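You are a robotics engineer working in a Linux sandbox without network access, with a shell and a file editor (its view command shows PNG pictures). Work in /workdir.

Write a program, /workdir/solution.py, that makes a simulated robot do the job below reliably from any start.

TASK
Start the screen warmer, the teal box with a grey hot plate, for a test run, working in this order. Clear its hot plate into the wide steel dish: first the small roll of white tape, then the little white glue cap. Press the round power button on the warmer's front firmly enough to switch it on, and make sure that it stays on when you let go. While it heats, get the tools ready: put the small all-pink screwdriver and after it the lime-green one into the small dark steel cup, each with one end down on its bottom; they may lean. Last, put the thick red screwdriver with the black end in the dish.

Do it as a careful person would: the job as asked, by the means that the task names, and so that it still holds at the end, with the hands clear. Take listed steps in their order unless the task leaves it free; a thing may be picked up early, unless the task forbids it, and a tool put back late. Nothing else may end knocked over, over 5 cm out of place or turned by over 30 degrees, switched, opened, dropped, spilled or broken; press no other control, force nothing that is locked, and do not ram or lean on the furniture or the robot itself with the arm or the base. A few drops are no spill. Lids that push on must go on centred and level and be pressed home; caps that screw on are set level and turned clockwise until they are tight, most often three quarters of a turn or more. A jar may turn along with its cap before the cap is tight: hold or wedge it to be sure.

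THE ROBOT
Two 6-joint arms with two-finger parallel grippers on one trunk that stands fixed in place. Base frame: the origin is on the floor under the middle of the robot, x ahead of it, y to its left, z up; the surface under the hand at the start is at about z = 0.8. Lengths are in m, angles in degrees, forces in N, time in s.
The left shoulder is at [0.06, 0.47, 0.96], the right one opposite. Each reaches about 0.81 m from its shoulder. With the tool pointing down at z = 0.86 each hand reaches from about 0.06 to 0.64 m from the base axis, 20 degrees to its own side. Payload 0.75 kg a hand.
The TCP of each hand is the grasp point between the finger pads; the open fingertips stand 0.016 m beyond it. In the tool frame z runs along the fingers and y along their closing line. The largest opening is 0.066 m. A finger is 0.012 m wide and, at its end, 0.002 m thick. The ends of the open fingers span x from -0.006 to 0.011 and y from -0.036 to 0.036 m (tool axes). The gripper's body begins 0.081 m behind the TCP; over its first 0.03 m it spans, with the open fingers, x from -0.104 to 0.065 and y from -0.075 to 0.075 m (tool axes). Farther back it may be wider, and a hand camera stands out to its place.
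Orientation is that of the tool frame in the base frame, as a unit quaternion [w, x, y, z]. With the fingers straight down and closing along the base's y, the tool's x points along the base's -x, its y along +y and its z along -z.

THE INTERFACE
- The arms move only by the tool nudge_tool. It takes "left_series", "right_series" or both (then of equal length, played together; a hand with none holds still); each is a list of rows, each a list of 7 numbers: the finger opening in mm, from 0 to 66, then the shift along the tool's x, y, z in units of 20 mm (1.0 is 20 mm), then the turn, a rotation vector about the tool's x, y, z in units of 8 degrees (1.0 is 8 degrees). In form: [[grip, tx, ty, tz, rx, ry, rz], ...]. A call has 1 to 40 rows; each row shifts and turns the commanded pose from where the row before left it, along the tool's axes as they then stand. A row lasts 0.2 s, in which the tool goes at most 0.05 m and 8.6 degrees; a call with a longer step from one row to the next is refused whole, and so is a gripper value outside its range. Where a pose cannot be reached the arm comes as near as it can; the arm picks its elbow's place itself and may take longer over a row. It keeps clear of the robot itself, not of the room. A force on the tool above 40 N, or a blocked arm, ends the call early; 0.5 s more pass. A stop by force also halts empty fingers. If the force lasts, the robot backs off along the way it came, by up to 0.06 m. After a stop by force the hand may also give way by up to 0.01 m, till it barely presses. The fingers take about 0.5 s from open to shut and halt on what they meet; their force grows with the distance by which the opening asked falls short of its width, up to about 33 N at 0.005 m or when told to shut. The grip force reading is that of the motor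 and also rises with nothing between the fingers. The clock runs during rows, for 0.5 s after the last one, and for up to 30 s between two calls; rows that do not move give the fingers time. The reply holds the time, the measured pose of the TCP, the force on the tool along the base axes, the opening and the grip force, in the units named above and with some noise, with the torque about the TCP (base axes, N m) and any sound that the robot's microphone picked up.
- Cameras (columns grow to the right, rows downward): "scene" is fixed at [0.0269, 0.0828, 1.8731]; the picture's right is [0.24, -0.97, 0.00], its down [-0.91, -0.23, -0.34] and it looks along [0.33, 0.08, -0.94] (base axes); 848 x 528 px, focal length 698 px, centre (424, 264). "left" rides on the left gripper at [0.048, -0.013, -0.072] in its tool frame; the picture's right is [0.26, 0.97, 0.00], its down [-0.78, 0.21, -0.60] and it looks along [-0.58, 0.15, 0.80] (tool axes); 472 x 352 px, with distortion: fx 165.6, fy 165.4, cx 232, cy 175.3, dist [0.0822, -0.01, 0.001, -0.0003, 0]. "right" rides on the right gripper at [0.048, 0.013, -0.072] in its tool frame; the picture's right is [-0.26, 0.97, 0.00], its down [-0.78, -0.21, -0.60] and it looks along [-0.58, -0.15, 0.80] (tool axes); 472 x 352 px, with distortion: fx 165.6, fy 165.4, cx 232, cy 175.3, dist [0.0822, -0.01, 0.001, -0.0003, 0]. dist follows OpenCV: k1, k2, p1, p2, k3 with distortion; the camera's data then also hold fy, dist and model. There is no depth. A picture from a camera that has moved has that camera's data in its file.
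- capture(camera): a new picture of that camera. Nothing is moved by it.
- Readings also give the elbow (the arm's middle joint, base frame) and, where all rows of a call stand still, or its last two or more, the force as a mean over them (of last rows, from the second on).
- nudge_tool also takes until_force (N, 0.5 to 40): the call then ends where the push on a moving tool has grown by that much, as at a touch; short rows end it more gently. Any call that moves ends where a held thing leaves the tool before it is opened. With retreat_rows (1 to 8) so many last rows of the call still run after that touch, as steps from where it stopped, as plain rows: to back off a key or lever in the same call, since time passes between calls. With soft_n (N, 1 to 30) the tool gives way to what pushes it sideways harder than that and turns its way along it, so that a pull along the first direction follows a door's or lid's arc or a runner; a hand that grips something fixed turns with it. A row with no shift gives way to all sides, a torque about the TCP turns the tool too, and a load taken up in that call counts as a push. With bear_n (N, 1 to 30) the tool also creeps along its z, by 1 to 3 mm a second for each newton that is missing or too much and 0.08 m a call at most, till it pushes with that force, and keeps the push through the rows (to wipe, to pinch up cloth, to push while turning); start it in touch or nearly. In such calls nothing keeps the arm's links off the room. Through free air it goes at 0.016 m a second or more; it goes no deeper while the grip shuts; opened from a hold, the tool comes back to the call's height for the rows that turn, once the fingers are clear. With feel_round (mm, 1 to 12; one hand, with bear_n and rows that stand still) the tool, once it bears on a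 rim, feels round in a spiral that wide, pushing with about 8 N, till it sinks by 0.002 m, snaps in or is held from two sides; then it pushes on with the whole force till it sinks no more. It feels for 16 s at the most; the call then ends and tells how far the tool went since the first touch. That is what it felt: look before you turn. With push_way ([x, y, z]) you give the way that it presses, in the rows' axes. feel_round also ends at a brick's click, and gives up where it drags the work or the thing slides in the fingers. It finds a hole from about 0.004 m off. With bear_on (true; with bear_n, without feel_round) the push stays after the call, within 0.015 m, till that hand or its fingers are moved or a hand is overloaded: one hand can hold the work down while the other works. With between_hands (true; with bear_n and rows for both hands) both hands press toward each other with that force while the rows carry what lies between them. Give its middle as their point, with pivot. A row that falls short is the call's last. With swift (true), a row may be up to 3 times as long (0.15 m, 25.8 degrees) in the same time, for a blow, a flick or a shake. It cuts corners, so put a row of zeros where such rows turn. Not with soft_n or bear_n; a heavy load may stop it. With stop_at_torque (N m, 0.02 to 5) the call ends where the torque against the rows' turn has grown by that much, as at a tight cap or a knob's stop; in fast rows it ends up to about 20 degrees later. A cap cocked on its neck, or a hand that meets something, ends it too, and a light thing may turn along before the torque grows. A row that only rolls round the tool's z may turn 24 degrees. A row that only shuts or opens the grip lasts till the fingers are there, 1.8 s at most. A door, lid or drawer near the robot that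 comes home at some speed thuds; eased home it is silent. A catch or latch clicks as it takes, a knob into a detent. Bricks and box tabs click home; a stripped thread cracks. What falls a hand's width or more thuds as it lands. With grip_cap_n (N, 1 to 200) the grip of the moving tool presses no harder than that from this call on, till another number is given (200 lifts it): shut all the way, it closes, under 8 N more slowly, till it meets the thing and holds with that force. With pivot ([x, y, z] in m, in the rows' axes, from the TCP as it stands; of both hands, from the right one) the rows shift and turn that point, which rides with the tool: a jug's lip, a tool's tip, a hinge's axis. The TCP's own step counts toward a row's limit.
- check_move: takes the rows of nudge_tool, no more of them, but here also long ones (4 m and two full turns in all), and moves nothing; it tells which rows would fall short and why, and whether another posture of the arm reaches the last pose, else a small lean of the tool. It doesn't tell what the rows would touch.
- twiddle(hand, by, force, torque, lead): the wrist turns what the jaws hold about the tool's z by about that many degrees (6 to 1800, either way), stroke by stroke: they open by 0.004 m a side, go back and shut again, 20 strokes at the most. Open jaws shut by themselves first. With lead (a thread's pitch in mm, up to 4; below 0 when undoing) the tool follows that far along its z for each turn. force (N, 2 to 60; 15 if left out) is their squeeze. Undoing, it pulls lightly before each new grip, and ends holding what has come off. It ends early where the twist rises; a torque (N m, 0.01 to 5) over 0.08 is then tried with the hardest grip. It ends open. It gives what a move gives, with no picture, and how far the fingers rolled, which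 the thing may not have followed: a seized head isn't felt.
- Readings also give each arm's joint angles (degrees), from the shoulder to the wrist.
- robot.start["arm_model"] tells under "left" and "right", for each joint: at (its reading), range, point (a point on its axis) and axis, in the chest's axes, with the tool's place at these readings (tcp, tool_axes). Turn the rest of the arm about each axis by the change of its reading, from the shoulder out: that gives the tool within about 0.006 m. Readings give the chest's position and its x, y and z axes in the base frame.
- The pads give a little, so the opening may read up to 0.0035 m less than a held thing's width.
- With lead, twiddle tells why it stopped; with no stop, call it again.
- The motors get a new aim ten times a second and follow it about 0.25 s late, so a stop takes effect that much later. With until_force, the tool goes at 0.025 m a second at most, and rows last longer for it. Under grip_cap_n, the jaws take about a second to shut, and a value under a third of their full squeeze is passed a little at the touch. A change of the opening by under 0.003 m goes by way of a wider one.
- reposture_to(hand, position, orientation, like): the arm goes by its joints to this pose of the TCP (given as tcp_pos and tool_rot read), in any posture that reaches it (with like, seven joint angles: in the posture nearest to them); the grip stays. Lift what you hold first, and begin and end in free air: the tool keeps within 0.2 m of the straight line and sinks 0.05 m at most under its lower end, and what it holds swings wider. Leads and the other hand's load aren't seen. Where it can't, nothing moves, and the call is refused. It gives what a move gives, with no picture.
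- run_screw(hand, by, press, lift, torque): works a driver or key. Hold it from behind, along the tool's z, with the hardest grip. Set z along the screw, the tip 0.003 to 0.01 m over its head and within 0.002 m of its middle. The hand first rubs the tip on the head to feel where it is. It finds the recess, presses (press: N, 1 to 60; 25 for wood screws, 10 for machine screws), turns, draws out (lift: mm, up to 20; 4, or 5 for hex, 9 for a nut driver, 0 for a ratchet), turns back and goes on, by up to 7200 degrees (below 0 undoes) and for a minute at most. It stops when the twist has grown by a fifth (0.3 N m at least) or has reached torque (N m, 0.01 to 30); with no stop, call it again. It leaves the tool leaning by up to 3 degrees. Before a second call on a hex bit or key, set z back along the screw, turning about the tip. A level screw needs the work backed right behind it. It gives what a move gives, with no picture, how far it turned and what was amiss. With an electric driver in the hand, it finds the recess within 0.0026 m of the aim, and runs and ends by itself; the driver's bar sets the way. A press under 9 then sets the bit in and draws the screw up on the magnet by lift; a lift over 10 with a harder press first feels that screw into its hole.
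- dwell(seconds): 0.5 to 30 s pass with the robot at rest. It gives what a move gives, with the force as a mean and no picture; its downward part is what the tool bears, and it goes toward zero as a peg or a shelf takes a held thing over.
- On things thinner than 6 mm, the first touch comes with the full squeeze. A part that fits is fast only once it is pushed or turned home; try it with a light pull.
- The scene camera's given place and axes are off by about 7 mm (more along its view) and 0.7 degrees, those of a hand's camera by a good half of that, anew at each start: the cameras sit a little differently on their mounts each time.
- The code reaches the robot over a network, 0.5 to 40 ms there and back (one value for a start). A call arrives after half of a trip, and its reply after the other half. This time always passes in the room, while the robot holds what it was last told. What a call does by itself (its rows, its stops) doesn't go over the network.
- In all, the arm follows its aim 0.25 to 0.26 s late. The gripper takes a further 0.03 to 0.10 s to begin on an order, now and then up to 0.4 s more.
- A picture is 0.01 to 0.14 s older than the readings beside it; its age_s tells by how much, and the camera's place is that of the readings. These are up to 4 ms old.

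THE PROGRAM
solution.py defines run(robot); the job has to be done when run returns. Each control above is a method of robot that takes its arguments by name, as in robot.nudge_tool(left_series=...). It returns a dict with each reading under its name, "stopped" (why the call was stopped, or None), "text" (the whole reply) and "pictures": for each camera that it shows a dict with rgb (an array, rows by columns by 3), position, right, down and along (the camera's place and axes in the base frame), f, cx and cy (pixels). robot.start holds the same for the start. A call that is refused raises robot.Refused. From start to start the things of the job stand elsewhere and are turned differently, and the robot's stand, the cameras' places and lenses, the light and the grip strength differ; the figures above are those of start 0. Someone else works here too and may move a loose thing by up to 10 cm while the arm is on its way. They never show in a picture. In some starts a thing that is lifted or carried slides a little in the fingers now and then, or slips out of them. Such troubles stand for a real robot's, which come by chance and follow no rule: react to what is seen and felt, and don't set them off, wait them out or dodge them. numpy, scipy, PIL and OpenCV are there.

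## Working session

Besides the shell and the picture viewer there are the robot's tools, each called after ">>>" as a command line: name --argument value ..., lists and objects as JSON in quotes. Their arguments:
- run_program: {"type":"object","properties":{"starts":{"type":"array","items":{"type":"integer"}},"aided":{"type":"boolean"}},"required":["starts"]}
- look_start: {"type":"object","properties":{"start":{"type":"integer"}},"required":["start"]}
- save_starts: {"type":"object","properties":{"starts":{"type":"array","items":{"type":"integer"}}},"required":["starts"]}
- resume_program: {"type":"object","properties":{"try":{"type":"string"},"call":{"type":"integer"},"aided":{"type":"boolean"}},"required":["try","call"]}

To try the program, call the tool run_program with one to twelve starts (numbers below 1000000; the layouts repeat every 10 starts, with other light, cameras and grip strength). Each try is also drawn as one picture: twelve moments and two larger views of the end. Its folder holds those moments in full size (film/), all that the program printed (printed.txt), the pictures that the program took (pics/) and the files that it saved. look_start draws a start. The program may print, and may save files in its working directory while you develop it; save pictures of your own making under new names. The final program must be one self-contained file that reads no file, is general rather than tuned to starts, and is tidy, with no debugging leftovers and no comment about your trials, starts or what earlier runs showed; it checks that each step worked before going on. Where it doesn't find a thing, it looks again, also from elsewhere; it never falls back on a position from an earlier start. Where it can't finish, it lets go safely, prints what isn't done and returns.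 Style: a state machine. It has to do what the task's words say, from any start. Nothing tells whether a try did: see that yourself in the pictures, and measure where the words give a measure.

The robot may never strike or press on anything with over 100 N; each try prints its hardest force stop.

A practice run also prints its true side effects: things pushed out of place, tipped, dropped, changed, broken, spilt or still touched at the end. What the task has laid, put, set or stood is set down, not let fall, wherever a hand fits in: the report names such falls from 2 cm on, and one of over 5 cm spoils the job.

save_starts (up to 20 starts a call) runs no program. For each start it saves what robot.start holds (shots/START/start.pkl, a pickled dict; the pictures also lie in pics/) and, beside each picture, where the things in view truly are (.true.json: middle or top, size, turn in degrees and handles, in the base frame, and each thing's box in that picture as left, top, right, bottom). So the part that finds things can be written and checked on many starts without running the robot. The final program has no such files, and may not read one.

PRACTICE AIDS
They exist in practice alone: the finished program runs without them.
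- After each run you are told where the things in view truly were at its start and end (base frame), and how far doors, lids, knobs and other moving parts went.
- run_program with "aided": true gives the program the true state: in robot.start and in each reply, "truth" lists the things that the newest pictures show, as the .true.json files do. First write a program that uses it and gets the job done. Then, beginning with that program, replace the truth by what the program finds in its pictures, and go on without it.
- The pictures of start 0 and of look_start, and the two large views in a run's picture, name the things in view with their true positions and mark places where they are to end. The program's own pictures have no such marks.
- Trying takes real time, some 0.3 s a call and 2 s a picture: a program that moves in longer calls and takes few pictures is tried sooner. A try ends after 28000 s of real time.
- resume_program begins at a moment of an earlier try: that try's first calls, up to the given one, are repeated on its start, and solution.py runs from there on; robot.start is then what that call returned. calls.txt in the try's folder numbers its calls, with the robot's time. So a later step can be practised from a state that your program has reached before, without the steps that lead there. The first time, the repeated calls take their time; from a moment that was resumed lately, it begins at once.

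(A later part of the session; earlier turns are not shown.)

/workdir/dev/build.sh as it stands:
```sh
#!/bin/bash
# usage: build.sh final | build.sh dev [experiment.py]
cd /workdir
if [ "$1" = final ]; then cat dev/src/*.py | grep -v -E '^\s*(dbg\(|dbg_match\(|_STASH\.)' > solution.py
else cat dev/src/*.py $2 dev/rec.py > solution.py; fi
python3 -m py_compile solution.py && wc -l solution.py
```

```bash
cd /workdir && cat dev/src/09_scout.py dev/src/08_plan.py
```

```text
# ---------------------------------------------------------------------------- scouting

# Stations, as in Arm.station. The tour shows the bench with the wrist in many postures.
PARKING = (65, 0.24, 0.28, 0, 0)
TOUR = (
    (25, 0.30, 0.28, 0, 0),
    (15, 0.38, 0.24, -50, 10),
    (-10, 0.30, 0.32, 45, -10),
    (-25, 0.42, 0.23, -90, 0),
    (-30, 0.40, 0.23, -150, 0),
    (-40, 0.36, 0.25, 60, 15),
    (-45, 0.52, 0.22, 0, 25),
    (-55, 0.42, 0.23, -45, -15),
)
# Pairs of directions, in degrees from the robot's own, from which a place is looked at.
SIGHTS = ((-50, 50), (-100, 5), (-5, 100))
TEXTURED_AREA = np.array([[0.2, -0.8], [1.1, 1.0]])


class Scout:
    """Leads the hands about the bench and keeps track of the things with the cameras."""

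    def __init__(self, rig):
        self.rig = rig
        self.bench = Bench()
        self.planners = {arm: Planner(arm, self.bench) for arm in rig.arms.values()}
        self.arm = rig.arms["right"]

    def move(self, arm, goal):
        far = np.linalg.norm(difference(goal, arm.pose)[:2]) > 0.2
        arm.swing(self.planners[arm].route(goal, high=far and not arm.load))
        dbg('moved', arm.side, goal[:3, 3], difference(goal, arm.pose) / ([MM] * 3 + [DEG] * 3))

    def park(self, but=None):
        """Takes the arms out of the scene camera's sight and out of each other's way."""
        for arm in sorted(self.planners, key=lambda arm: arm is not self.arm):
            station = arm.station(*PARKING)
            if arm is not but and np.linalg.norm(difference(station, arm.pose)[:3]) > 0.05:
                self.move(arm, station)

    def travel(self, arm, goal):
        """Makes this arm the working one, and takes its hand to the goal."""
        self.park(but=arm)
        self.arm = arm
        self.move(arm, goal)

    def lift(self):
        """Raises the working hand off what is under and beside it."""
        way = self.planners[self.arm].way_up(0.035)
        dbg('lift', way / MM)
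        self.arm.rise(way)

    def look(self, camera=None):
        """A view, by default from the working hand, with the load masked as well."""
        view, load = self.rig.look(camera or self.arm.side), self.arm.load
        if load:
            view.hide(carry(self.arm.pose @ load.pose, load.shape.hull), margin=4)
        return view

    def overview(self):
        self.park()
        return self.look("scene")

    def tour(self):
        views = []
        for arm in reversed(self.planners):
            for station in TOUR:
                self.travel(arm, arm.station(*station))
                views.append(self.look())
        return views

    def survey(self):
        """Calibrates the robot and notes where the things are."""
        bench = self.bench
        for arm in self.planners:
            arm.fold()
        bench.first_view = self.overview()
        views = [bench.first_view, *self.tour()]
        self.rig.calibration.fit(views, TEXTURED_AREA)
        bench.table = self.rig.calibration.table - 2 * MM
        holders = [WARMER, DISH, CUP]
        for shape in holders + [PINK, GREEN, RED]:
            pose, _ = bench.match(shape, views[:1])
            if pose is None or not bench.update(shape, views, pose[:3, 3], 0.3 * shape.length):
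                bench.update(shape, views)
        bottoms = [bench.middle(s)[2] - s.length / 2 for s in holders if s in bench.poses]
        bench.table = np.median(bottoms + [bench.table])
        dbg('table', bench.table, self.rig.calibration.table)
        if WARMER in bench.poses:
            views = self.scan_plate()
            for shape in (TAPE, CAP):
                bench.note(shape, *bench.match_on(shape, WARMER, views))

    def go_and_look(self, target, distance, slant, turn=0.0, toward=None):
        """A view of the target, aslant, and toward a given direction or from the arm's side."""
        options = []
        for arm in sorted(self.planners, key=lambda arm: arm is not self.arm):
            heading = heading_of(target - arm.chain.shoulder if toward is None else toward)
            sight = tool_axes(heading + turn, slant)[:, 2]
            options.append((*self.planners[arm].viewpoint(target, distance, sight), arm))
            if arm.load or options[-1][1] < 0.8:
                break
        pose, cost, arm = min(options, key=lambda option: option[1])
        dbg('viewpoint', arm.side, round(cost, 2), pose[:3, 3], pose[:3, 2])
        if cost > MOST_COST:
            raise Setback("no hand can get near enough to look")
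        self.travel(arm, pose)
        if not arm.load and arm.grip < FULL_OPENING:
            arm.set_grip(FULL_OPENING)
        return self.look()

    def inspect(self, target, shape, turns):
        """Close views from several sides of a place where the shape may be."""
        return [self.go_and_look(target, 0.13 + shape.size, 33 * DEG, t * DEG) for t in turns]

    def scan_plate(self):
        """Close views of the hot plate's four quarters; its glare differs in each."""
        quarters = WARMER.PLATE * [(0.5, -0.5, 1), (0.5, 0.5, 1), (-0.5, 0.5, 1), (-0.5, -0.5, 1)]
        places, turns = carry(self.bench.poses[WARMER], quarters), (-50, -20, 20, 50)
        return [self.go_and_look(p, 0.16, 30 * DEG, t * DEG) for p, t in zip(places, turns)]

    def leads(self, shape):
        """Poses at which the shape may be, from ever wider searches."""
        bench = self.bench
        yield bench.poses.get(shape)
        if shape in (TAPE, CAP) and WARMER in bench.poses:
            yield bench.match_on(shape, WARMER, self.scan_plate())[0]
        centre = bench.middle(shape) if shape in bench.poses else None
        views = [self.overview()]
        for wider in (False, True):
            views += self.tour() if wider else []
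            pose, quality = bench.match(shape, views, None if wider else centre, reach=0.3)
            if quality > 0.7 * shape.least_merit:
                yield pose

    def find(self, shape):
        """Locates the shape, looking farther afield if need be; gives the close views of it."""
        sights = itertools.cycle(SIGHTS)
        for pose in self.leads(shape):
            views = []
            while pose is not None and len(views) < 4:
                place = pose[:3, 3]
                views += self.inspect(place, shape, next(sights))
                seen = [*views, self.look("scene")]
                matches = [self.bench.match(shape, seen, place)]
                if shape.slender:
                    matches.append(self.bench.match_propped(shape, seen, place))
                pose, quality = best_of(matches)
                if quality >= shape.least_merit and np.linalg.norm(pose[:3, 3] - place) < 0.025:
                    break
            if views and self.bench.note(shape, pose, quality):
                return views
        raise Setback(f"the {shape.name} is not to be seen")

    def take_stock(self, vessel, things):
        """Those of the things that are seen to rest in the vessel, from one side or another.

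        They were set down there, so in the end a poorer match will do for one partly hidden.
        """
        bench, views, missing = self.bench, self.find(vessel), list(things)
        for turns, leeway in zip(((), *SIGHTS[1:]), (1.0, 1.0, LEEWAY)):
            views += self.inspect(bench.middle(vessel), vessel, turns) if missing else []
            missing = [t for t in missing if not bench.seen_in(t, vessel, views, leeway)]
            dbg('CHECK missing', [t.name for t in missing])
        return set(things) - set(missing)

    def require(self, *shapes):
        """Finds those of the shapes whose places are unknown or in doubt."""
        for shape in shapes:
            if not self.bench.knows(shape):
                self.find(shape)

    def confirm(self, vessel):
        """Makes sure from close by where a vessel stands, and how its contents lie."""
        bench, moved = self.bench, False
        for _ in range(3):
            place = bench.middle(vessel)
            view = self.go_and_look(place, 0.13 + vessel.radius, 30 * DEG)
            views = [view, self.look("scene")]
            if bench.follow(vessel, view):
                for thing in bench.contents(vessel) if moved else ():
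                    bench.seen_in(thing, vessel, views)
                return
            moved = bench.update(vessel, views, place)
            if not moved:
                break
        bench.doubted.add(vessel)
        raise Setback(f"the {vessel.name} is no longer where it was")

    def refresh(self):
        """Looks from above for things that have left their places."""
        bench, view = self.bench, self.look("scene")
        stowed = bench.contents(DISH) + bench.contents(CUP)
        for shape in (WARMER, DISH, CUP, PINK, GREEN, RED):
            if shape in bench.poses and shape not in stowed and bench.gone(shape, view):
                bench.update(shape, [view], bench.middle(shape))

    def find_button(self):
        """The button's pose, and a view of the warmer's front."""
        warmer = self.bench.poses[WARMER]
        front = carry(warmer, WARMER.BODY[:1, None] * np.eye(3)[:1])[0]
        views = [self.go_and_look(front, 0.16, 55 * DEG, toward=-warmer[:3, 0])]
        button, _ = self.bench.match_button(views)
        between = carry(button, Button.DISPLAY.mean(axis=0, keepdims=True) / 2)[0]
        views.append(self.go_and_look(between, 0.12, 55 * DEG, toward=-warmer[:3, 0]))
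        button, quality = self.bench.match_button(views)
        dbg('button', quality, button[:3, 3], [v.index for v in views])
        _STASH.append((BUTTON.name, button, quality, [v.index for v in views]))
        if quality < BUTTON.least_merit:
            raise Setback("the power button is not to be seen")
        return button, views[-1]

    def check_load(self):
        """Makes sure that the hand still has its load; gives how far that has slid in it."""
        arm, load = self.arm, self.arm.load
        if not arm.holds():
            raise Setback(f"the {load.shape.name} slipped out of the fingers")
        if load.shape is CAP:
            return 0.0  # The fingers hide too much of it to tell.
        before = carry(load.pose, load.shape.hull)
        load.pose = match_load(load.shape, arm.pose, load.pose, self.rig.look(arm.side))
        return np.linalg.norm(carry(load.pose, load.shape.hull) - before, axis=1).max()


# ---------------------------------------------------------------------------- planning

PAD_X = 3 * MM
CLUTTER = 15 * MM
HIGH_LEVEL = 0.22
HOVER = 55 * MM
GRASP_GAP = 14 * MM
RELEASE_GAP = 8 * MM
MOST_COST = 6.0
SLIGHT_RISK = 2 * MM * 0.02
MOST_RISK = 20 * MM * 0.1


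@dataclass
class Load:
    """A thing in the fingers, its pose in the tool frame, and the tool's as it was taken."""

    shape: Solid
    pose: np.ndarray
    taken_at: np.ndarray
    setbacks: int = 0


def shortfall(room, wanted):
    """Zero with as much room as is wanted, one with none, and more beyond that."""
    return np.maximum(1 - room / wanted, 0) ** 2


def split(offsets, heading):
    """How far level offsets go along a heading, and how far to the left of it."""
    x, y = offsets[:, 0], offsets[:, 1]
    return x * np.cos(heading) + y * np.sin(heading), y * np.cos(heading) - x * np.sin(heading)


def backed(pose, distance):
    """The tool's pose after drawing back along the fingers."""
    return shifted(pose, -distance * pose[..., :3, 2])


@functools.lru_cache(maxsize=32)
def hand_skin(opening):
    """Points on the fingertips, on the rest of the fingers, and on the hand's body."""
    heights, widths, thickness = (np.array(c)[::-1] for c in zip(*FINGER_SECTIONS))
    z = FINGERTIP - np.array([0, 4, 8, 13, 18, 23, 28, 34, 41, 48, 55, 62, 72, 84]) * MM
    low, high, thick = (np.interp(z, heights, v) for v in (*widths.T, thickness))
    fingers = np.concatenate([
        np.column_stack([low + share * (high - low), sign * (opening / 2 + out * thick), z])
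        for share, out in ((0, 0), (1, 0), (0, 1), (0.5, 1), (1, 1))
        for sign in (-1, 1)
    ])
    body = np.concatenate([
        box_corners([np.linspace(a, b, int((b - a) / gap) + 2) for a, b in box])
        for box, gap in zip(HAND_BOXES, (0.03, 0.015, 0.04, 0.1))
    ])
    tips = fingers[:, 2] > FINGERTIP - 10 * MM
    return fingers[tips], fingers[~tips], body


def grip_width(shape, height):
    """The widest that the thing is between pads that are set at this height on its axis."""
    return 2 * np.max(shape.radius_at(np.add.outer(height, span(4 * MM, 2 * MM))), axis=-1)


class Planner:
    """Finds poses and paths for one arm among the things on the bench."""

    def __init__(self, arm, bench):
        self.arm = arm
        self.chain = arm.chain
        self.bench = bench

    def others(self, *shapes):
        return [shape for shape in self.bench.poses if shape not in shapes]

    def reaches(self, shape):
        return np.linalg.norm((self.bench.middle(shape) - self.chain.shoulder)[:2]) < 0.76

    def strain(self, poses):
        """The cost of poses near the arm's limits or its base, or that don't point down."""
        joints = self.chain.inverse(poses) - self.arm.offsets
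        tilt = np.pi - lean_of(poses)
        cost = 2 * shortfall(self.chain.margin(joints) - 2 * DEG, 7 * DEG)
        cost += 2 * shortfall(self.chain.bend(joints) - 27 * DEG, EASY_BEND - 27 * DEG)
        cost += shortfall(85 * DEG - tilt, 30 * DEG)
        bracket = carry(poses, np.mean(HAND_BOXES[2:3], axis=2))[..., 0, :] - self.chain.shoulder
        cost += 2 * shortfall(np.linalg.norm(bracket[..., :2], axis=-1) - 0.11, 0.02)
        return np.max(cost + 0.03 * (tilt**2 + 0.3 * joints[..., 3] ** 2), axis=-1)

    def room(self, poses, opening, without=None):
        """How much room the hand has at each pose; the fingertips may be near the ground."""
        bench, shapes = self.bench, self.others(without)
        tips, fingers, body = (carry(poses, skin) for skin in hand_skin(round(opening, 3)))
        return np.min([
            bench.distance(tips, self.others(without, WARMER)),
            bench.distance(fingers, shapes),
            bench.distance(body, shapes) - 4 * MM,
            body[..., 2].min(axis=-1) - bench.table - CLUTTER,
        ], axis=0)

    def crowding(self, poses, opening, without=None, wanted=9 * MM):
        return 2 * shortfall(self.room(poses, opening, without).min(axis=-1), wanted)

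    def skin(self, opening):
        """Points on the hand and on its load, in the tool frame."""
        load, parts = self.arm.load, hand_skin(round(opening, 3))
        return np.concatenate([*parts, carry(load.pose, load.shape.skin)] if load else parts)

    def free_room(self, poses, opening):
        """How far the hand and its load are from the things and from the table's clutter."""
        points = carry(poses, self.skin(opening))
        above = points[..., 2].min(axis=-1) - self.bench.table - CLUTTER
        return np.minimum(above, self.bench.distance(points, self.others()))
< truncated lines 337-342 >
...np.linspace(0.25, 2, 8)[:, None] * ways[:, None])
        room = self.bench.distance(carry(poses, self.skin(self.arm.opening)), self.others())
        return ways[np.argmin(shortfall(room, 0.015).mean(axis=1) + 0.15 * slopes)]

    def risk(self, poses):
        """The room that is lacking along a way, summed over how far the hand sweeps sideways.

        Close to either end, the way need not have more room than that end has.
        """
        room = self.free_room(poses, self.arm.opening)
        steps = np.diff(carry(poses, box_corners([(-0.04, 0.04)] * 3)), axis=0)
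        gone = np.cumsum(np.linalg.norm(steps, axis=2).max(axis=1))
        wanted = np.minimum(room[0] + 0.25 * gone, room[-1] + 0.25 * (gone[-1] - gone)) - 3 * MM
        lacking = np.maximum(np.minimum(wanted, 0.035) - room[1:], 0)
        return lacking @ np.linalg.norm(steps * (1, 1, 0.1), axis=2).max(axis=1)

    @staticmethod
    def choose(rough, fine, bounds, start=None):
        """The values within the bounds at which both costs together are least, and that sum.

        The rough cost is cheap, and sifts many random trials before the fine one is taken.
        """
        low, high = np.transpose(bounds)

        def score(shares):
            values = low + np.clip(shares, 0, 1) * (high - low)
            outside = np.sum(np.abs(shares - np.clip(shares, 0, 1)), axis=1)
            return -(rough(values) + fine(values) + outside)

        shares = np.random.default_rng(0).random((500 * len(low) ** 2, len(low)))
        costs = in_batches(rough, low + shares * (high - low), 2000)
        shares = shares[np.argsort(costs)[: 100 * len(low)]]
        starts = list(shares[np.argsort(-in_batches(score, shares, 100))[: len(low)]])
        if start is not None:
            starts.append((start - low) / np.maximum(high - low, 1e-9))
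        for spread, rounds, kept in ((0.07, 1, 3), (0.03, 2, 1)):
            climbs = [maximise(score, s, spread, rounds * len(low), count=48) for s in starts]
            climbs.sort(key=lambda climb: -climb[1])
            starts = [shares for shares, _ in climbs[:kept]]
        shares, best = climbs[0]
        return low + np.clip(shares, 0, 1) * (high - low), -best

    def route(self, goal, high):
        """Sets of joint angles that lead up, across and down to the goal.

        A high route clears whatever may stand on the bench, a low one the known things.
        """
        ends = np.array([self.arm.pose, goal])
        first, last = self.arm.joints, self.chain.inverse(goal)
        bends = np.minimum(self.chain.bend(np.array([first, last])), EASY_BEND)
        lowest = ends[:, 2, 3].min()
        if high:
            lowest = self.bench.table + HIGH_LEVEL + FINGERTIP
        routes = []
        for height in lowest + np.array([0, 0.03, 0.06, 0.1, 0.15]):
            raised = shifted(ends, np.maximum(height - ends[:, 2:3, 3], 0) * UP)
            raised = self.chain.drawn_in(raised, bends)
            limits = self.chain.limits + np.outer((1, 0.5, 3, 1, 3, 1), (6 * DEG, -6 * DEG))
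            waypoints = np.array([*np.clip(self.chain.inverse(raised), *limits.T), last])
            risk = self.risk(self.chain.forward(joint_path([first, *waypoints], 32)))
            routes.append((risk, waypoints))
            if risk < SLIGHT_RISK:
                break
        risk, waypoints = min(routes, key=lambda route: route[0])
        dbg('route', np.round([r[0] / MM**2 for r in routes]), bool(self.arm.load))
        if risk > MOST_RISK:
            raise Setback(f"no clear way for the {self.arm.side} arm")
        return waypoints

    def viewpoint(self, target, distance, sight):
        """A pose from which the hand camera sees the target, about along this sight line."""
        camera = HAND_CAMERA - (0, 0.013 * self.arm.outward, 0)
        # The line of sight passes the fingertips, and stays beside what they hold.
        ahead = unit([-0.2, (-0.3 if self.arm.load else 0.12) * self.arm.outward, 1])

        def poses(values):
            axes = tool_axes(values[:, 0], values[:, 1])
            offset = np.einsum("nij,nj->ni", axes, camera + values[:, 2:] * ahead)
            return make_pose(target - offset, axes)

        def rough(values):
            pose = poses(values)
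            askew = np.sum((pose[:, :3, :3] @ ahead - sight) ** 2, axis=1)
            cost = self.strain(pose[:, None]) + 2 * askew + (values[:, 2] / distance - 1) ** 2
            if self.arm.load:
                # Nearer the robot than the things stand, it could slip past the bench's edge.
                front = min(self.bench.middle(holder)[0] for holder in self.bench.holders())
                cost += shortfall(pose[:, 0, 3] - front + 0.03, 0.04)
            return cost

        def fine(values):
            opening = self.arm.opening if self.arm.load else FULL_OPENING
            way_down = np.stack([shifted(poses(values), h * UP) for h in (0, 0.04, 0.08)], axis=1)
            return 3 * shortfall(self.free_room(way_down, opening).min(axis=1), 0.035)

        bounds = [(-np.pi, np.pi), (-40 * DEG, 60 * DEG), (distance, distance + 0.15)]
        values, cost = self.choose(rough, fine, bounds)
        return poses(values[None])[0], cost

    def press(self, button):
        """A pose that has the shut fingertips on the button."""
        def poses(values):
            axes = tool_axes(heading_of(-button[:3, 2]) + values[:, 0], values[:, 1])
            pose = make_pose(button[:3, 3] - axes @ TIP, axes)
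            return np.stack([shifted(pose, d * button[:3, 2]) for d in (0.0, 0.03)], axis=1)

        values, cost = self.choose(
            lambda values: self.strain(poses(values)) + values[:, 0] ** 2,
            lambda values: self.crowding(poses(values), 0.0, wanted=12 * MM),
            np.array([(-30, 30), (35, 65)]) * DEG,
        )
        return poses(values[None])[0, 0], cost


class Transfer:
    """How an arm takes a thing and sets it into a vessel.

    A grasp is given by the pads' height on the thing's axis, the fingers' angle to that
    axis and their roll about it; with a flip the hand is turned half round. A placement
    is given by the place of the thing's lower end in the vessel, the heading and lean of
    its axis, and the hand's roll about it.
    """

    def __init__(self, planner, thing, vessel, flip):
        self.planner = planner
        self.bench = planner.bench
        self.thing = thing
        self.vessel = vessel
        self.flip = rotation(flip * np.pi * UP)
        self.grasp = self.placement = None
        self.upright = not thing.slender and lean_of(self.bench.poses[thing]) < 45 * DEG
        self.wanted_room = 4 * MM if vessel is CUP else 6 * MM

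    def grasp_bounds(self):
        heights = self.thing.balance + np.array([-0.18, 0.18]) * self.thing.length
        angles, rolls = ((0, 60), (-180, 180)) if self.upright else ((35, 145), (-40, 40))
        return np.array([heights, np.multiply(angles, DEG), np.multiply(rolls, DEG)])

    def placement_bounds(self):
        leans, rolls = ((0, 0), (0, 0)) if self.upright else ((90, 100), (-60, 60))
        if self.thing.slender:
            leans = (10, 50) if self.vessel is CUP else (92, 108)
        floor = (-self.vessel.floor_radius, self.vessel.floor_radius)
        return np.vstack([floor, floor, np.array([(-180, 180), leans, rolls]) * DEG])

    def opening(self, gap):
        return float(grip_width(self.thing, self.thing.balance)) + gap

    def grasp_poses(self, grasps):
        """Tool poses that reach as far round the thing as the ground under it allows."""
        thing, pose = self.thing, self.bench.poses[self.thing]
        height, angle, roll = grasps.T
        axes = pose[:3, :3] @ tool_axes(roll, angle) @ self.flip
        tool = make_pose(carry(pose, height[:, None] * UP) - axes @ (PAD_X, 0, FINGERTIP), axes)
        tips = carry(tool, hand_skin(round(self.opening(GRASP_GAP), 3))[0])
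        lowest = carry(pose, thing.skin)[:, 2].min() + (1.2 if thing is CAP else 2.5) * MM
        spare = tips[..., 2].min(axis=1) - lowest
        depth = np.minimum(spare / np.maximum(-axes[:, 2, 2], 0.3), min(thing.radius, 9 * MM))
        return backed(tool, -depth[:, None]), depth

    def grasp_pose(self):
        return self.grasp_poses(self.grasp[None])[0][0]

    def held(self, tools, grasps):
        """The thing's poses in the tool frame, rolled so that their y axes lie along the tool's."""
        pose = self.bench.poses[self.thing] @ make_pose(np.zeros(3), rotation(grasps[:, 2:] * UP))
        return np.linalg.inv(tools) @ pose

    def placed(self, placements):
        """The thing's poses from where it is set down up to where it enters the vessel."""
        vessel, (heading, lean, roll) = self.vessel, placements[:, 2:].T
        floor = vessel.floor + 2 * MM
        offset = np.column_stack([placements[:, :2], np.full(len(placements), floor)])
        pose = resting(self.thing, self.bench.middle(vessel) + offset, heading, lean)
        pose = pose @ make_pose(np.zeros(3), rotation(roll[:, None] * UP))
        entry = (vessel.length / 2 - vessel.floor + 25 * MM) * UP
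        if vessel is CUP:
            entry = entry - split(offset, heading)[0][:, None] * level(heading)
        return np.stack([shifted(pose, s * entry) for s in (0, 0.25, 0.6, 1)], axis=1)

    def place_stops(self, placements, held):
        """The tool's poses from where it lets go up to the vessel's mouth, then two on its way out.

        The fingers leave the cup along their own line, lest they lift what stands in it.
        """
        tools = self.placed(placements) @ np.linalg.inv(held)[..., None, :, :]
        way_out = unit(UP * (1.0 if self.vessel is DISH else 0.15) - tools[:, :1, :3, 2])
        return np.hstack([tools, *(shifted(tools[:, :1], d * way_out) for d in (0.025, 0.05))])

    def stops(self, held):
        return self.place_stops(self.placement[None], held)[0]

    def wall_room(self, points):
        return self.vessel.room_inside(self.bench.local(self.vessel, points)).min(axis=-1)

    def rough_placing(self, placements, held):
        thing, vessel = self.thing, self.vessel
        pose, dish = self.placed(placements)[:, 0], self.bench.middle(DISH)
        cost = shortfall(self.wall_room(carry(pose, thing.spine)), self.wanted_room)
        cost += self.planner.strain(self.place_stops(placements, held)[:, [0, 3]])
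        cost += 0.3 * placements[:, 4] ** 2
        if not thing.slender:
            # Small things go side by side in the near half, and leave the middle to a long one.
            nearer, aside = split(placements[:, :2], heading_of(self.planner.chain.shoulder - dish))
            return cost + 3 * (shortfall(nearer, 0.026) + shortfall(np.abs(aside), 0.026))
        if vessel is CUP:
            # A top-heavy thing tips out unless its tip is far from the rim that it leans on.
            ahead, aside = split(placements[:, :2], placements[:, 2])
            to_rim = np.sqrt(np.maximum(vessel.radius**2 - aside**2, 0)) - ahead
            cost += 2 * shortfall(to_rim - 1.05 * vessel.radius, 0.5 * vessel.radius)
            # Two of them lean opposite ways, and neither should bar the way to the dish.
            cost += 0.4 * np.cos(placements[:, 2] - heading_of(dish - pose[:, :3, 3])) ** 2
            for other in set(self.bench.contents(CUP)) - {thing}:
                other_way = heading_of(self.bench.poses[other][:3, 2])
                cost += 0.6 * shortfall(1 - np.cos(placements[:, 2] - other_way), 1.5)
        else:
            cost += np.sum((pose[:, :2, 3] - dish[:2]) ** 2, axis=1) / 0.04**2
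        # The lower the thing's weight is let go of, the less it has left to fall.
        rise = (pose[:, 2, 3] + thing.balance * pose[:, 2, 2]) - self.bench.middle(vessel)[2]
        return cost + 30 * (rise - vessel.floor - (0.05 if vessel is CUP else 0.02))

    def fine_placing(self, placements, held):
        bench, thing, vessel = self.bench, self.thing, self.vessel
        skin = carry(self.placed(placements), thing.skin)
        cost = 2 * shortfall(self.wall_room(skin[:, :3]).min(axis=1), self.wanted_room)
        floor = bench.middle(vessel)[2] + vessel.floor
        if vessel is DISH:
            # Nothing may lie under it either, where it could come to rest on it.
            height = (skin[:, :1, :, 2:] - floor) * UP
            skin = np.hstack([skin, *(skin[:, :1] - s * height for s in (0.2, 0.4, 0.6, 0.8))])
        apart = bench.distance(skin, self.planner.others(thing, vessel)).min(axis=1)
        # In the cup it may brush the other screwdriver, which readily slides aside.
        cost += 1.5 * shortfall(apart + 4 * MM * (vessel is CUP), 6 * MM)
        stops, opening = self.place_stops(placements, held), self.opening(RELEASE_GAP)
        cost += self.planner.crowding(stops, opening, thing)
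        tips, fingers = (carry(stops[:, 0], skin) for skin in hand_skin(round(opening, 3))[:2])
        cost += 4 * shortfall(self.wall_room(fingers), 4 * MM)
        return cost + 2 * shortfall(tips[..., 2].min(axis=1) - floor + 2.7 * MM, 3 * MM)

    def plan(self):
        """Chooses the grasp and the placement together; gives their cost."""
        thing, planner = self.thing, self.planner

        def rough(values):
            tools, depth = self.grasp_poses(values[:, :3])
            cost = planner.strain(np.stack([tools, backed(tools, HOVER)], axis=1))
            cost += 2 * shortfall(depth, min(thing.radius, 7 * MM)) + 3 * tools[:, 2, 1] ** 2
            cost += 3 * ((values[:, 0] - thing.balance) / thing.length) ** 2
            # The hand camera should see a long thing from the side.
            end_on = tools[:, :3, :3] @ unit(TIP - HAND_CAMERA) @ self.bench.poses[thing][:3, 2]
            cost += 0.4 * thing.slender * end_on**4
            return cost + self.rough_placing(values[:, 3:], self.held(tools, values[:, :3]))

        def fine(values):
            tools = self.grasp_poses(values[:, :3])[0]
            stops = np.stack([backed(tools, s * HOVER) for s in (0, 0.4, 1)], axis=1)
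            cost = planner.crowding(stops, self.opening(GRASP_GAP), thing)
            return cost + self.fine_placing(values[:, 3:], self.held(tools, values[:, :3]))

        bounds = np.vstack([self.grasp_bounds(), self.placement_bounds()])
        values, cost = planner.choose(rough, fine, bounds)
        self.grasp, self.placement = values[:3], values[3:]
        return cost

    def placing_cost(self, held):
        placement = self.placement[None]
        return (self.rough_placing(placement, held) + self.fine_placing(placement, held))[0]

    def replan(self, held):
        """Chooses the placement anew for the thing as it sits in the hand; gives its cost."""
        self.placement, cost = self.planner.choose(
            lambda values: self.rough_placing(values, held),
            lambda values: self.fine_placing(values, held),
            self.placement_bounds(), start=self.placement,
        )
        return cost
```

```bash
cd /workdir && cat dev/src/01_head.py dev/src/05_arm.py && cat dev/sum.sh dev/rec.py dev/inject.py && bash dev/build.sh dev
```

```text
"""Starts the screen warmer for a test run and gets the tools ready.

The robot first calibrates its arms and cameras from pictures of the bench. A state
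machine then takes the steps in their order: each step looks for what it needs, plans
the reach, acts, and checks the outcome in new pictures before the next one begins.

Lengths are in m and angles in radians, unless a name or a comment says otherwise.
Poses are 4 x 4 matrices in the base frame.
"""

import collections
import copy
import enum
import functools
import itertools
from dataclasses import dataclass

import cv2
import numpy as np
from scipy import ndimage, sparse
from scipy.linalg import block_diag
from scipy.sparse.csgraph import connected_components
from scipy.spatial.distance import cdist
from scipy.spatial.transform import Rotation

MM = 0.001
DEG = np.pi / 180
UP = np.array([0.0, 0.0, 1.0])
SIDES = ("left", "right")

NOMINAL_TABLE_Z = 0.8
ROW_TIME = 0.2
FINGERTIP = 0.016
TIP = np.array([4 * MM, 0, FINGERTIP])
HAND_CAMERA = np.array([0.048, 0, -0.072])
FULL_OPENING = 0.066
# With a straighter elbow than this, the joints' friction reads as a large force on the tool.
EASY_BEND = 42 * DEG
# A finger's cross-sections: tool z, extent along tool x, thickness outward from the pad.
FINGER_SECTIONS = (
    (FINGERTIP, (0.000, 0.008), 0.002),
    (-0.025, (-0.019, 0.015), 0.018),
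    (-0.046, (-0.028, 0.026), 0.024),
    (-0.078, (-0.025, 0.019), 0.024),
)
# The rest of the hand as boxes in the tool frame: rail, camera, bracket and wrist.
HAND_BOXES = (
    ((-0.023, 0.020), (-0.076, 0.076), (-0.100, -0.078)),
    ((0.045, 0.066), (-0.028, 0.028), (-0.095, -0.072)),
    ((-0.115, -0.070), (-0.025, 0.025), (-0.135, -0.095)),
    ((-0.040, 0.040), (-0.040, 0.040), (-0.220, -0.100)),
)


class Setback(Exception):
    """A step did not work out this time; it may be tried again."""


# -------------------------------------------------------------------------------- arms


def joint_path(waypoints, count):
    """Joint angles along straight lines between the waypoints, so many to each line."""
    lines = [np.linspace(a, b, count + 1)[1:] for a, b in zip(waypoints, waypoints[1:])]
    return np.vstack([waypoints[0], *lines])


class Rig:
    """The robot as a whole: its newest readings, its calibration, arms and cameras."""

    def __init__(self, robot):
        self.robot = robot
        self.readings = robot.start
        start = robot.start
        chest = make_pose(start["chest position"], np.transpose(start["chest axes"]))
        chains = {side: Chain(start["arm_model"][side], chest) for side in SIDES}
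        self.calibration = Calibration(chains)
        self.arms = {side: Arm(self, side, chains[side]) for side in SIDES}

    def pause(self, seconds):
        self.readings = self.robot.dwell(seconds=seconds)

    def look(self, camera):
        """A new view in which the robot's own parts are masked."""
        view = View(camera, self.robot.capture(camera=camera)["pictures"][camera])
        if camera in SIDES:
            view.joints = self.arms[camera].read_joints()
        view.pose = self.calibration.camera_pose(view)
        for side, arm in self.arms.items():
            if camera in (side, "scene"):
                for corners in arm.pieces(whole=camera == "scene"):
                    view.hide(corners, margin=3)
        return view


class Arm:
    """One arm. Poses and joint angles are true ones, unless their name says "read".

    Friction lets each joint trail its command within some play; the shoulder's grows with
    the lever that the arm's weight has. The lag is how far each is reckoned to trail now.
    """

    PLAY = np.array([0.08, 0.3, 0.37, 0.07, 0.15, 0.17]) * DEG
    PLAY_PER_LEVER = np.array([0, 3.0, 0, 0, 0, 0]) * DEG

    def __init__(self, rig, side, chain):
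        self.rig = rig
        self.side = side
        self.chain = chain
        self.outward = 1 if side == "left" else -1
        self.grip = FULL_OPENING
        self.load = None
        self.aim = self.read_pose()
        self.lag = np.zeros(6)

    def reading(self, name):
        return np.array(self.rig.readings[f"{self.side}_{name}"], float)

    def read_joints(self):
        return self.chain.angles(self.reading("joint angles"))

    def read_pose(self):
        axes = Rotation.from_quat(np.roll(self.reading("tool_rot"), -1)).as_matrix()
        return make_pose(self.reading("tcp_pos"), axes)

    @property
    def offsets(self):
        return self.rig.calibration.offsets(self.side)

    @property
    def joints(self):
        return self.read_joints() + self.offsets

    @property
    def pose(self):
        return self.rig.calibration.correction(self.side, self.read_joints()) @ self.read_pose()

    @property
    def opening(self):
        return float(self.reading("opening"))

    def holds(self):
        return self.opening > 2.5 * MM

    def station(self, swing, radius, height, turn, tilt):
        """A pose given about the shoulder, with its angles in degrees.

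        Swing and turn count toward the arm's own side, the height from the table.
        """
        azimuth = swing * self.outward * DEG
        position = self.chain.shoulder + radius * level(azimuth)
        position[2] = NOMINAL_TABLE_Z + height
        return make_pose(position, tool_axes(azimuth + turn * self.outward * DEG, tilt * DEG))

    def pieces(self, whole):
        """Convex bodies that cover the fingers or the whole arm."""
        hand = finger_pieces(self.opening) + [box_corners(box) for box in HAND_BOXES if whole]
        pieces = [carry(self.pose, corners) for corners in hand]
        if whole:
            joints = self.chain.frames(self.joints)[2][[1, 2, 4]]
            cube = box_corners([(-0.04, 0.04)] * 3)
            pieces += [np.vstack([a + cube, b + cube]) for a, b in zip(joints, joints[1:])]
        return pieces

    def play(self, joints):
        """The least and the most by which the joints can trail their commands while at rest."""
        lever = np.linalg.norm(self.chain.reach(self.chain.forward(joints))[:2])
        return -self.PLAY - lever * self.PLAY_PER_LEVER, self.PLAY

    def send(self, aims, **options):
        """Leads the commanded pose through these poses, one row each."""
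        for first in range(0, len(aims), 40):
            poses = np.array([self.aim, *aims[first : first + 40]])
            steps = np.linalg.inv(poses[:-1]) @ poses[1:]
            grips = np.full(len(steps), self.grip / MM)
            turns = rotation_vector(steps[:, :3, :3]) / (8 * DEG)
            rows = np.column_stack([grips, steps[:, :3, 3] / 0.02, turns]).tolist()
            reply = self.rig.robot.nudge_tool(**{f"{self.side}_series": rows}, **options)
            self.rig.readings = reply
            if reply["stopped"] or "out of reach" in reply["text"]:
                self.aim, self.lag = self.read_pose(), np.zeros(6)
                raise Setback(f"the {self.side} arm {reply['stopped'] or 'fell short of its aim'}")
            self.aim = poses[-1]

    def fold(self):
        """Brings an elbow that is about straight, or beyond, to the side that is planned for.

        With the wrist near its limit, only an elbow on that side gives the hand's pose.
        """
        joints = self.read_joints()
        if self.chain.bend(joints) < 6 * DEG:
            path = [self.chain.inverse(self.aim)]
            for bend in (0, 12 * DEG, 30 * DEG):
                joints[1:3] += np.array([-0.6, 1]) * (bend - self.chain.bend(joints))
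                joints[4] = self.chain.limits[4, 1] - 2 * DEG
                path.append(joints.copy())
            self.send(list(self.chain.forward(joint_path(path, 4))))
            self.lag = np.zeros(6)
            dbg('folded', self.reading('joint angles'), joints / DEG)

    def lead(self, path, lags):
        """Moves the joints along the path, with commands that are ahead of it by the lags."""
        aim = self.chain.inverse(self.aim)
        commands = aim + (path - self.chain.inverse(self.pose)) + (np.array(lags) - self.lag)
        aims = []
        for ends in zip([aim, *commands], commands):
            rows = self.rows_needed(difference(*self.chain.forward(np.array(ends))), 0.23)
            aims += list(self.chain.forward(joint_path(ends, int(rows) + 1)[1:]))
        self.send(aims + aims[-1:])
        self.lag = lags[-1]

    def follow(self, path):
        """Moves through these sets of joint angles, taking up a joint's play where it turns."""
        lags = [self.lag]
        for last, joints in zip([self.chain.inverse(self.pose), *path], path):
            lags.append(np.clip(lags[-1] + 20 * (joints - last), *self.play(joints)))
        self.lead(path, lags[1:])

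    def set_grip(self, opening, **options):
        """Opens or shuts the fingers, with the joints eased so that they don't creep."""
        joints = self.chain.inverse(self.pose)
        self.lead(joints[None], [np.mean(self.play(joints), axis=0)])
        self.grip = float(np.clip(opening, 0, FULL_OPENING))
        self.send([self.aim] * 3, **options)

    @staticmethod
    def pace(rows):
        """The shares of a move at which its rows end, so that it starts and ends gently."""
        count = max(int(np.ceil(rows)), 1)
        steps = np.r_[0.3, 0.65, np.ones(count - 1), 0.65, 0.3] if count > 2 else np.ones(count)
        return np.cumsum(steps) / steps.sum()

    @staticmethod
    def rows_needed(change, speed):
        distance, angle = np.linalg.norm(np.reshape(change, (2, 3)), axis=1)
        return max(distance / speed, angle / min(speed / 0.33, 40 * DEG)) / ROW_TIME

    def swing(self, waypoints, speed=0.2):
        """Moves through these sets of joint angles, turning all joints evenly between."""
        path = joint_path([self.chain.inverse(self.pose), *waypoints], 30)
        poses = self.chain.forward(path)
        rows = [self.rows_needed(difference(b, a), speed) for a, b in zip(poses, poses[1:])]
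        rows = np.maximum(rows, np.abs(np.diff(path, axis=0))[:, :3].max(axis=1) / (5 * DEG))
        rows = np.cumsum([0.0, *rows])
        ends = self.pace(rows[-1]) * rows[-1]
        self.follow(np.transpose([np.interp(ends, rows, angles) for angles in path.T]))

    def slide(self, change, speed=0.05):
        """Shifts and turns the hand evenly, the TCP in a straight line."""
        shares = self.pace(self.rows_needed(change, speed))
        self.follow(self.chain.inverse(nudged(self.pose, shares[:, None] * change)))

    def shift(self, way, speed=0.05):
        self.slide(np.r_[way, 0, 0, 0], speed)

    def rise(self, way):
        """Lifts the hand this way, but without stretching the arm any further."""
        pose, bend = self.pose, min(self.chain.bend(self.joints), EASY_BEND)
        self.slide(difference(self.chain.drawn_in(shifted(pose, way), bend), pose))

    def steer(self, pose, speed=0.05, tries=3):
        """Moves straight to the pose and corrects what it misses; gives the distance left.

        The corrections are short, so the soft joints press only lightly on what is in the way.
        """
        for most in [np.inf] + [5 * MM] * (tries - 1):
            error = difference(pose, self.pose)
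            distance, angle = np.linalg.norm(error.reshape(2, 3), axis=1)
            if distance < 2 * MM and angle < 1.2 * DEG:
                break
            self.slide(error * min(1, most / max(distance, MM)), speed)
            dbg('  step', difference(pose, self.pose)[:3] / MM, self.reading('force'))
        return np.linalg.norm(difference(pose, self.pose)[:3])

    def touch_down(self, pose):
        """Comes down to the pose, or eases off where it is held up; gives the height left."""
        self.slide(difference(pose, self.pose), 0.02)
        height = self.pose[2, 3] - pose[2, 3]
        dbg('  touch', difference(pose, self.pose)[:3] / MM, self.reading('force'))
        if height > 1.5 * MM:
            joints = self.chain.inverse(shifted(self.pose, height * UP))
            self.lead(joints[None], [np.mean(self.play(joints), axis=0)])
            dbg('  eased', difference(pose, self.pose)[:3] / MM, self.reading('force'))
        return height


#!/bin/bash
# usage: sum.sh RUNPREFIX ; one line of key numbers per start
for d in /workdir/runs/$1*; do python3 - $d <<'P'
import sys,re
d=sys.argv[1]; L=open(d+'/dbg.txt').read().split('\n'); o={}
for l in L:
    m=re.match(r'\[(\d+) \d+s\] (load|follow|in place|replan|plans|button|gone\?)\s*(.*)',l)
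    if not m: continue
    k,r=m.group(2),m.group(3)
    if k=='plans': v=min(map(float,re.findall(r'[\d.]+',r))); n=''
    else:
        n=re.match(r'[a-z\- ]*',r).group(0).strip(); v=float(re.search(r'-?\d+\.\d+',r).group(0)); n={'steel dish':'dish','steel cup':'cup'}.get(n,n[:4])
    o.setdefault(k,{}).setdefault(n,[]).append(v)
print(d.split('/')[-1],[l for l in L if 'cpu' in l])
for k in o:
    print('  ',k,*( [f'{n}:{min(v):.2f}' for n,v in o[k].items()] if k not in('plans','replan') else [f'{x:.1f}' for x in o[k]['']]))
print('  ',*[l[:110] for l in L if 'SETBACK' in l or 'SLID' in l or 'Traceback' in l],sep='\n    ')
P
done


# ---- development only
import pickle as _pickle, time as _time, traceback as _tb, builtins as _bi
_DBG=open('dbg.txt','w'); _STASH=[]; _CLOCK=[0,0]
def dbg(*a):
    with np.printoptions(suppress=True,precision=4,linewidth=220): _bi.print(f'[{_CLOCK[0]} {_CLOCK[1]:.0f}s]',*a,file=_DBG,flush=True)
def dbg_match(shape,holder,matches,views):
    pose,q=max(matches,key=lambda m:m[1]); _STASH.append((shape.name,pose,q,[v.index for v in views]))
    dbg('match',shape.name,'on',holder and holder.name,round(q,2),None if pose is None else (pose[:3,3],pose[:3,2].round(2)),[v.index for v in views][-4:])
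class _Rec:
    def __init__(s,r): s.r=r; s.start=r.start; s.Refused=r.Refused; s.calls=[]
    def __getattr__(s,n):
        def f(**k):
            out=getattr(s.r,n)(**k); _CLOCK[0]+=1; _CLOCK[1]=out.get('clock',_CLOCK[1])
            s.calls.append((n,k,{a:b for a,b in out.items() if a!='pictures'}))
            if out['stopped']: dbg('STOPPED',n,out['stopped'])
            extra=[l for l in out['text'].split('\n') if 'sound' in l or 'heard' in l or 'micro' in l]
            if extra: dbg('SOUND',extra)
            return out
        return f
_VIEWS=[]
_look=Rig.look
def _look2(self,camera,*a,**k):
    v=_look(self,camera,*a,**k)
    _VIEWS.append(dict(call=_CLOCK[0],cam=camera,view=v,readings={a:b for a,b in self.readings.items() if a not in('pictures','text','arm_model')},cal=self.calibration.values.copy()))
    v.index=len(_VIEWS)-1
    return v
Rig.look=_look2
_run=run
def run(robot):
    r=_Rec(robot); t=_time.process_time()
    try: _run(r)
    except BaseException:
        dbg(_tb.format_exc()); raise
    finally:
        dbg('cpu',_time.process_time()-t)
        vs=[]
        for x in _VIEWS:
            d={k:v for k,v in x['view'].__dict__.items() if k in('camera','rgb','read_pose','pose','focal','centre','distortion','joints','index')}
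            d['clear']=np.packbits(x['view'].clear>0.5); vs.append(dict(x,view=d))
        _pickle.dump(dict(start={k:v for k,v in robot.start.items() if k!='pictures'},calls=r.calls,views=vs,stash=_STASH),open('log.pkl','wb'))


# ---- experiment: lose loads on the way
_send=Arm.send; _INJ={}
def _send2(self,aims,**o):
    if not _INJ:
        r=np.random.default_rng(int(abs(self.rig.robot.start['pictures']['scene']['position'][0])*1e6))
        things=[TAPE,CAP,PINK,GREEN,RED]
        for i in r.choice(5,3,replace=False): _INJ[things[i]]=int(r.integers(6,60))
        dbg('INJECT plan',[(k.name,v) for k,v in _INJ.items()])
    sh=self.load and self.load.shape
    if sh in _INJ and _INJ[sh]>0:
        if _INJ[sh]>len(aims): _INJ[sh]-=len(aims)
        else:
            _send(self,aims[:_INJ[sh]],**o); _INJ[sh]=0
            self.grip=self.opening+0.008; _send(self,[self.aim]*3); self.grip=0.0; _send(self,[self.aim]*3)
            dbg('INJECT dropped',sh.name,self.pose[:3,3],self.opening)
            raise Setback('injected drop')
    _send(self,aims,**o)
Arm.send=_send2
2452 solution.py
```

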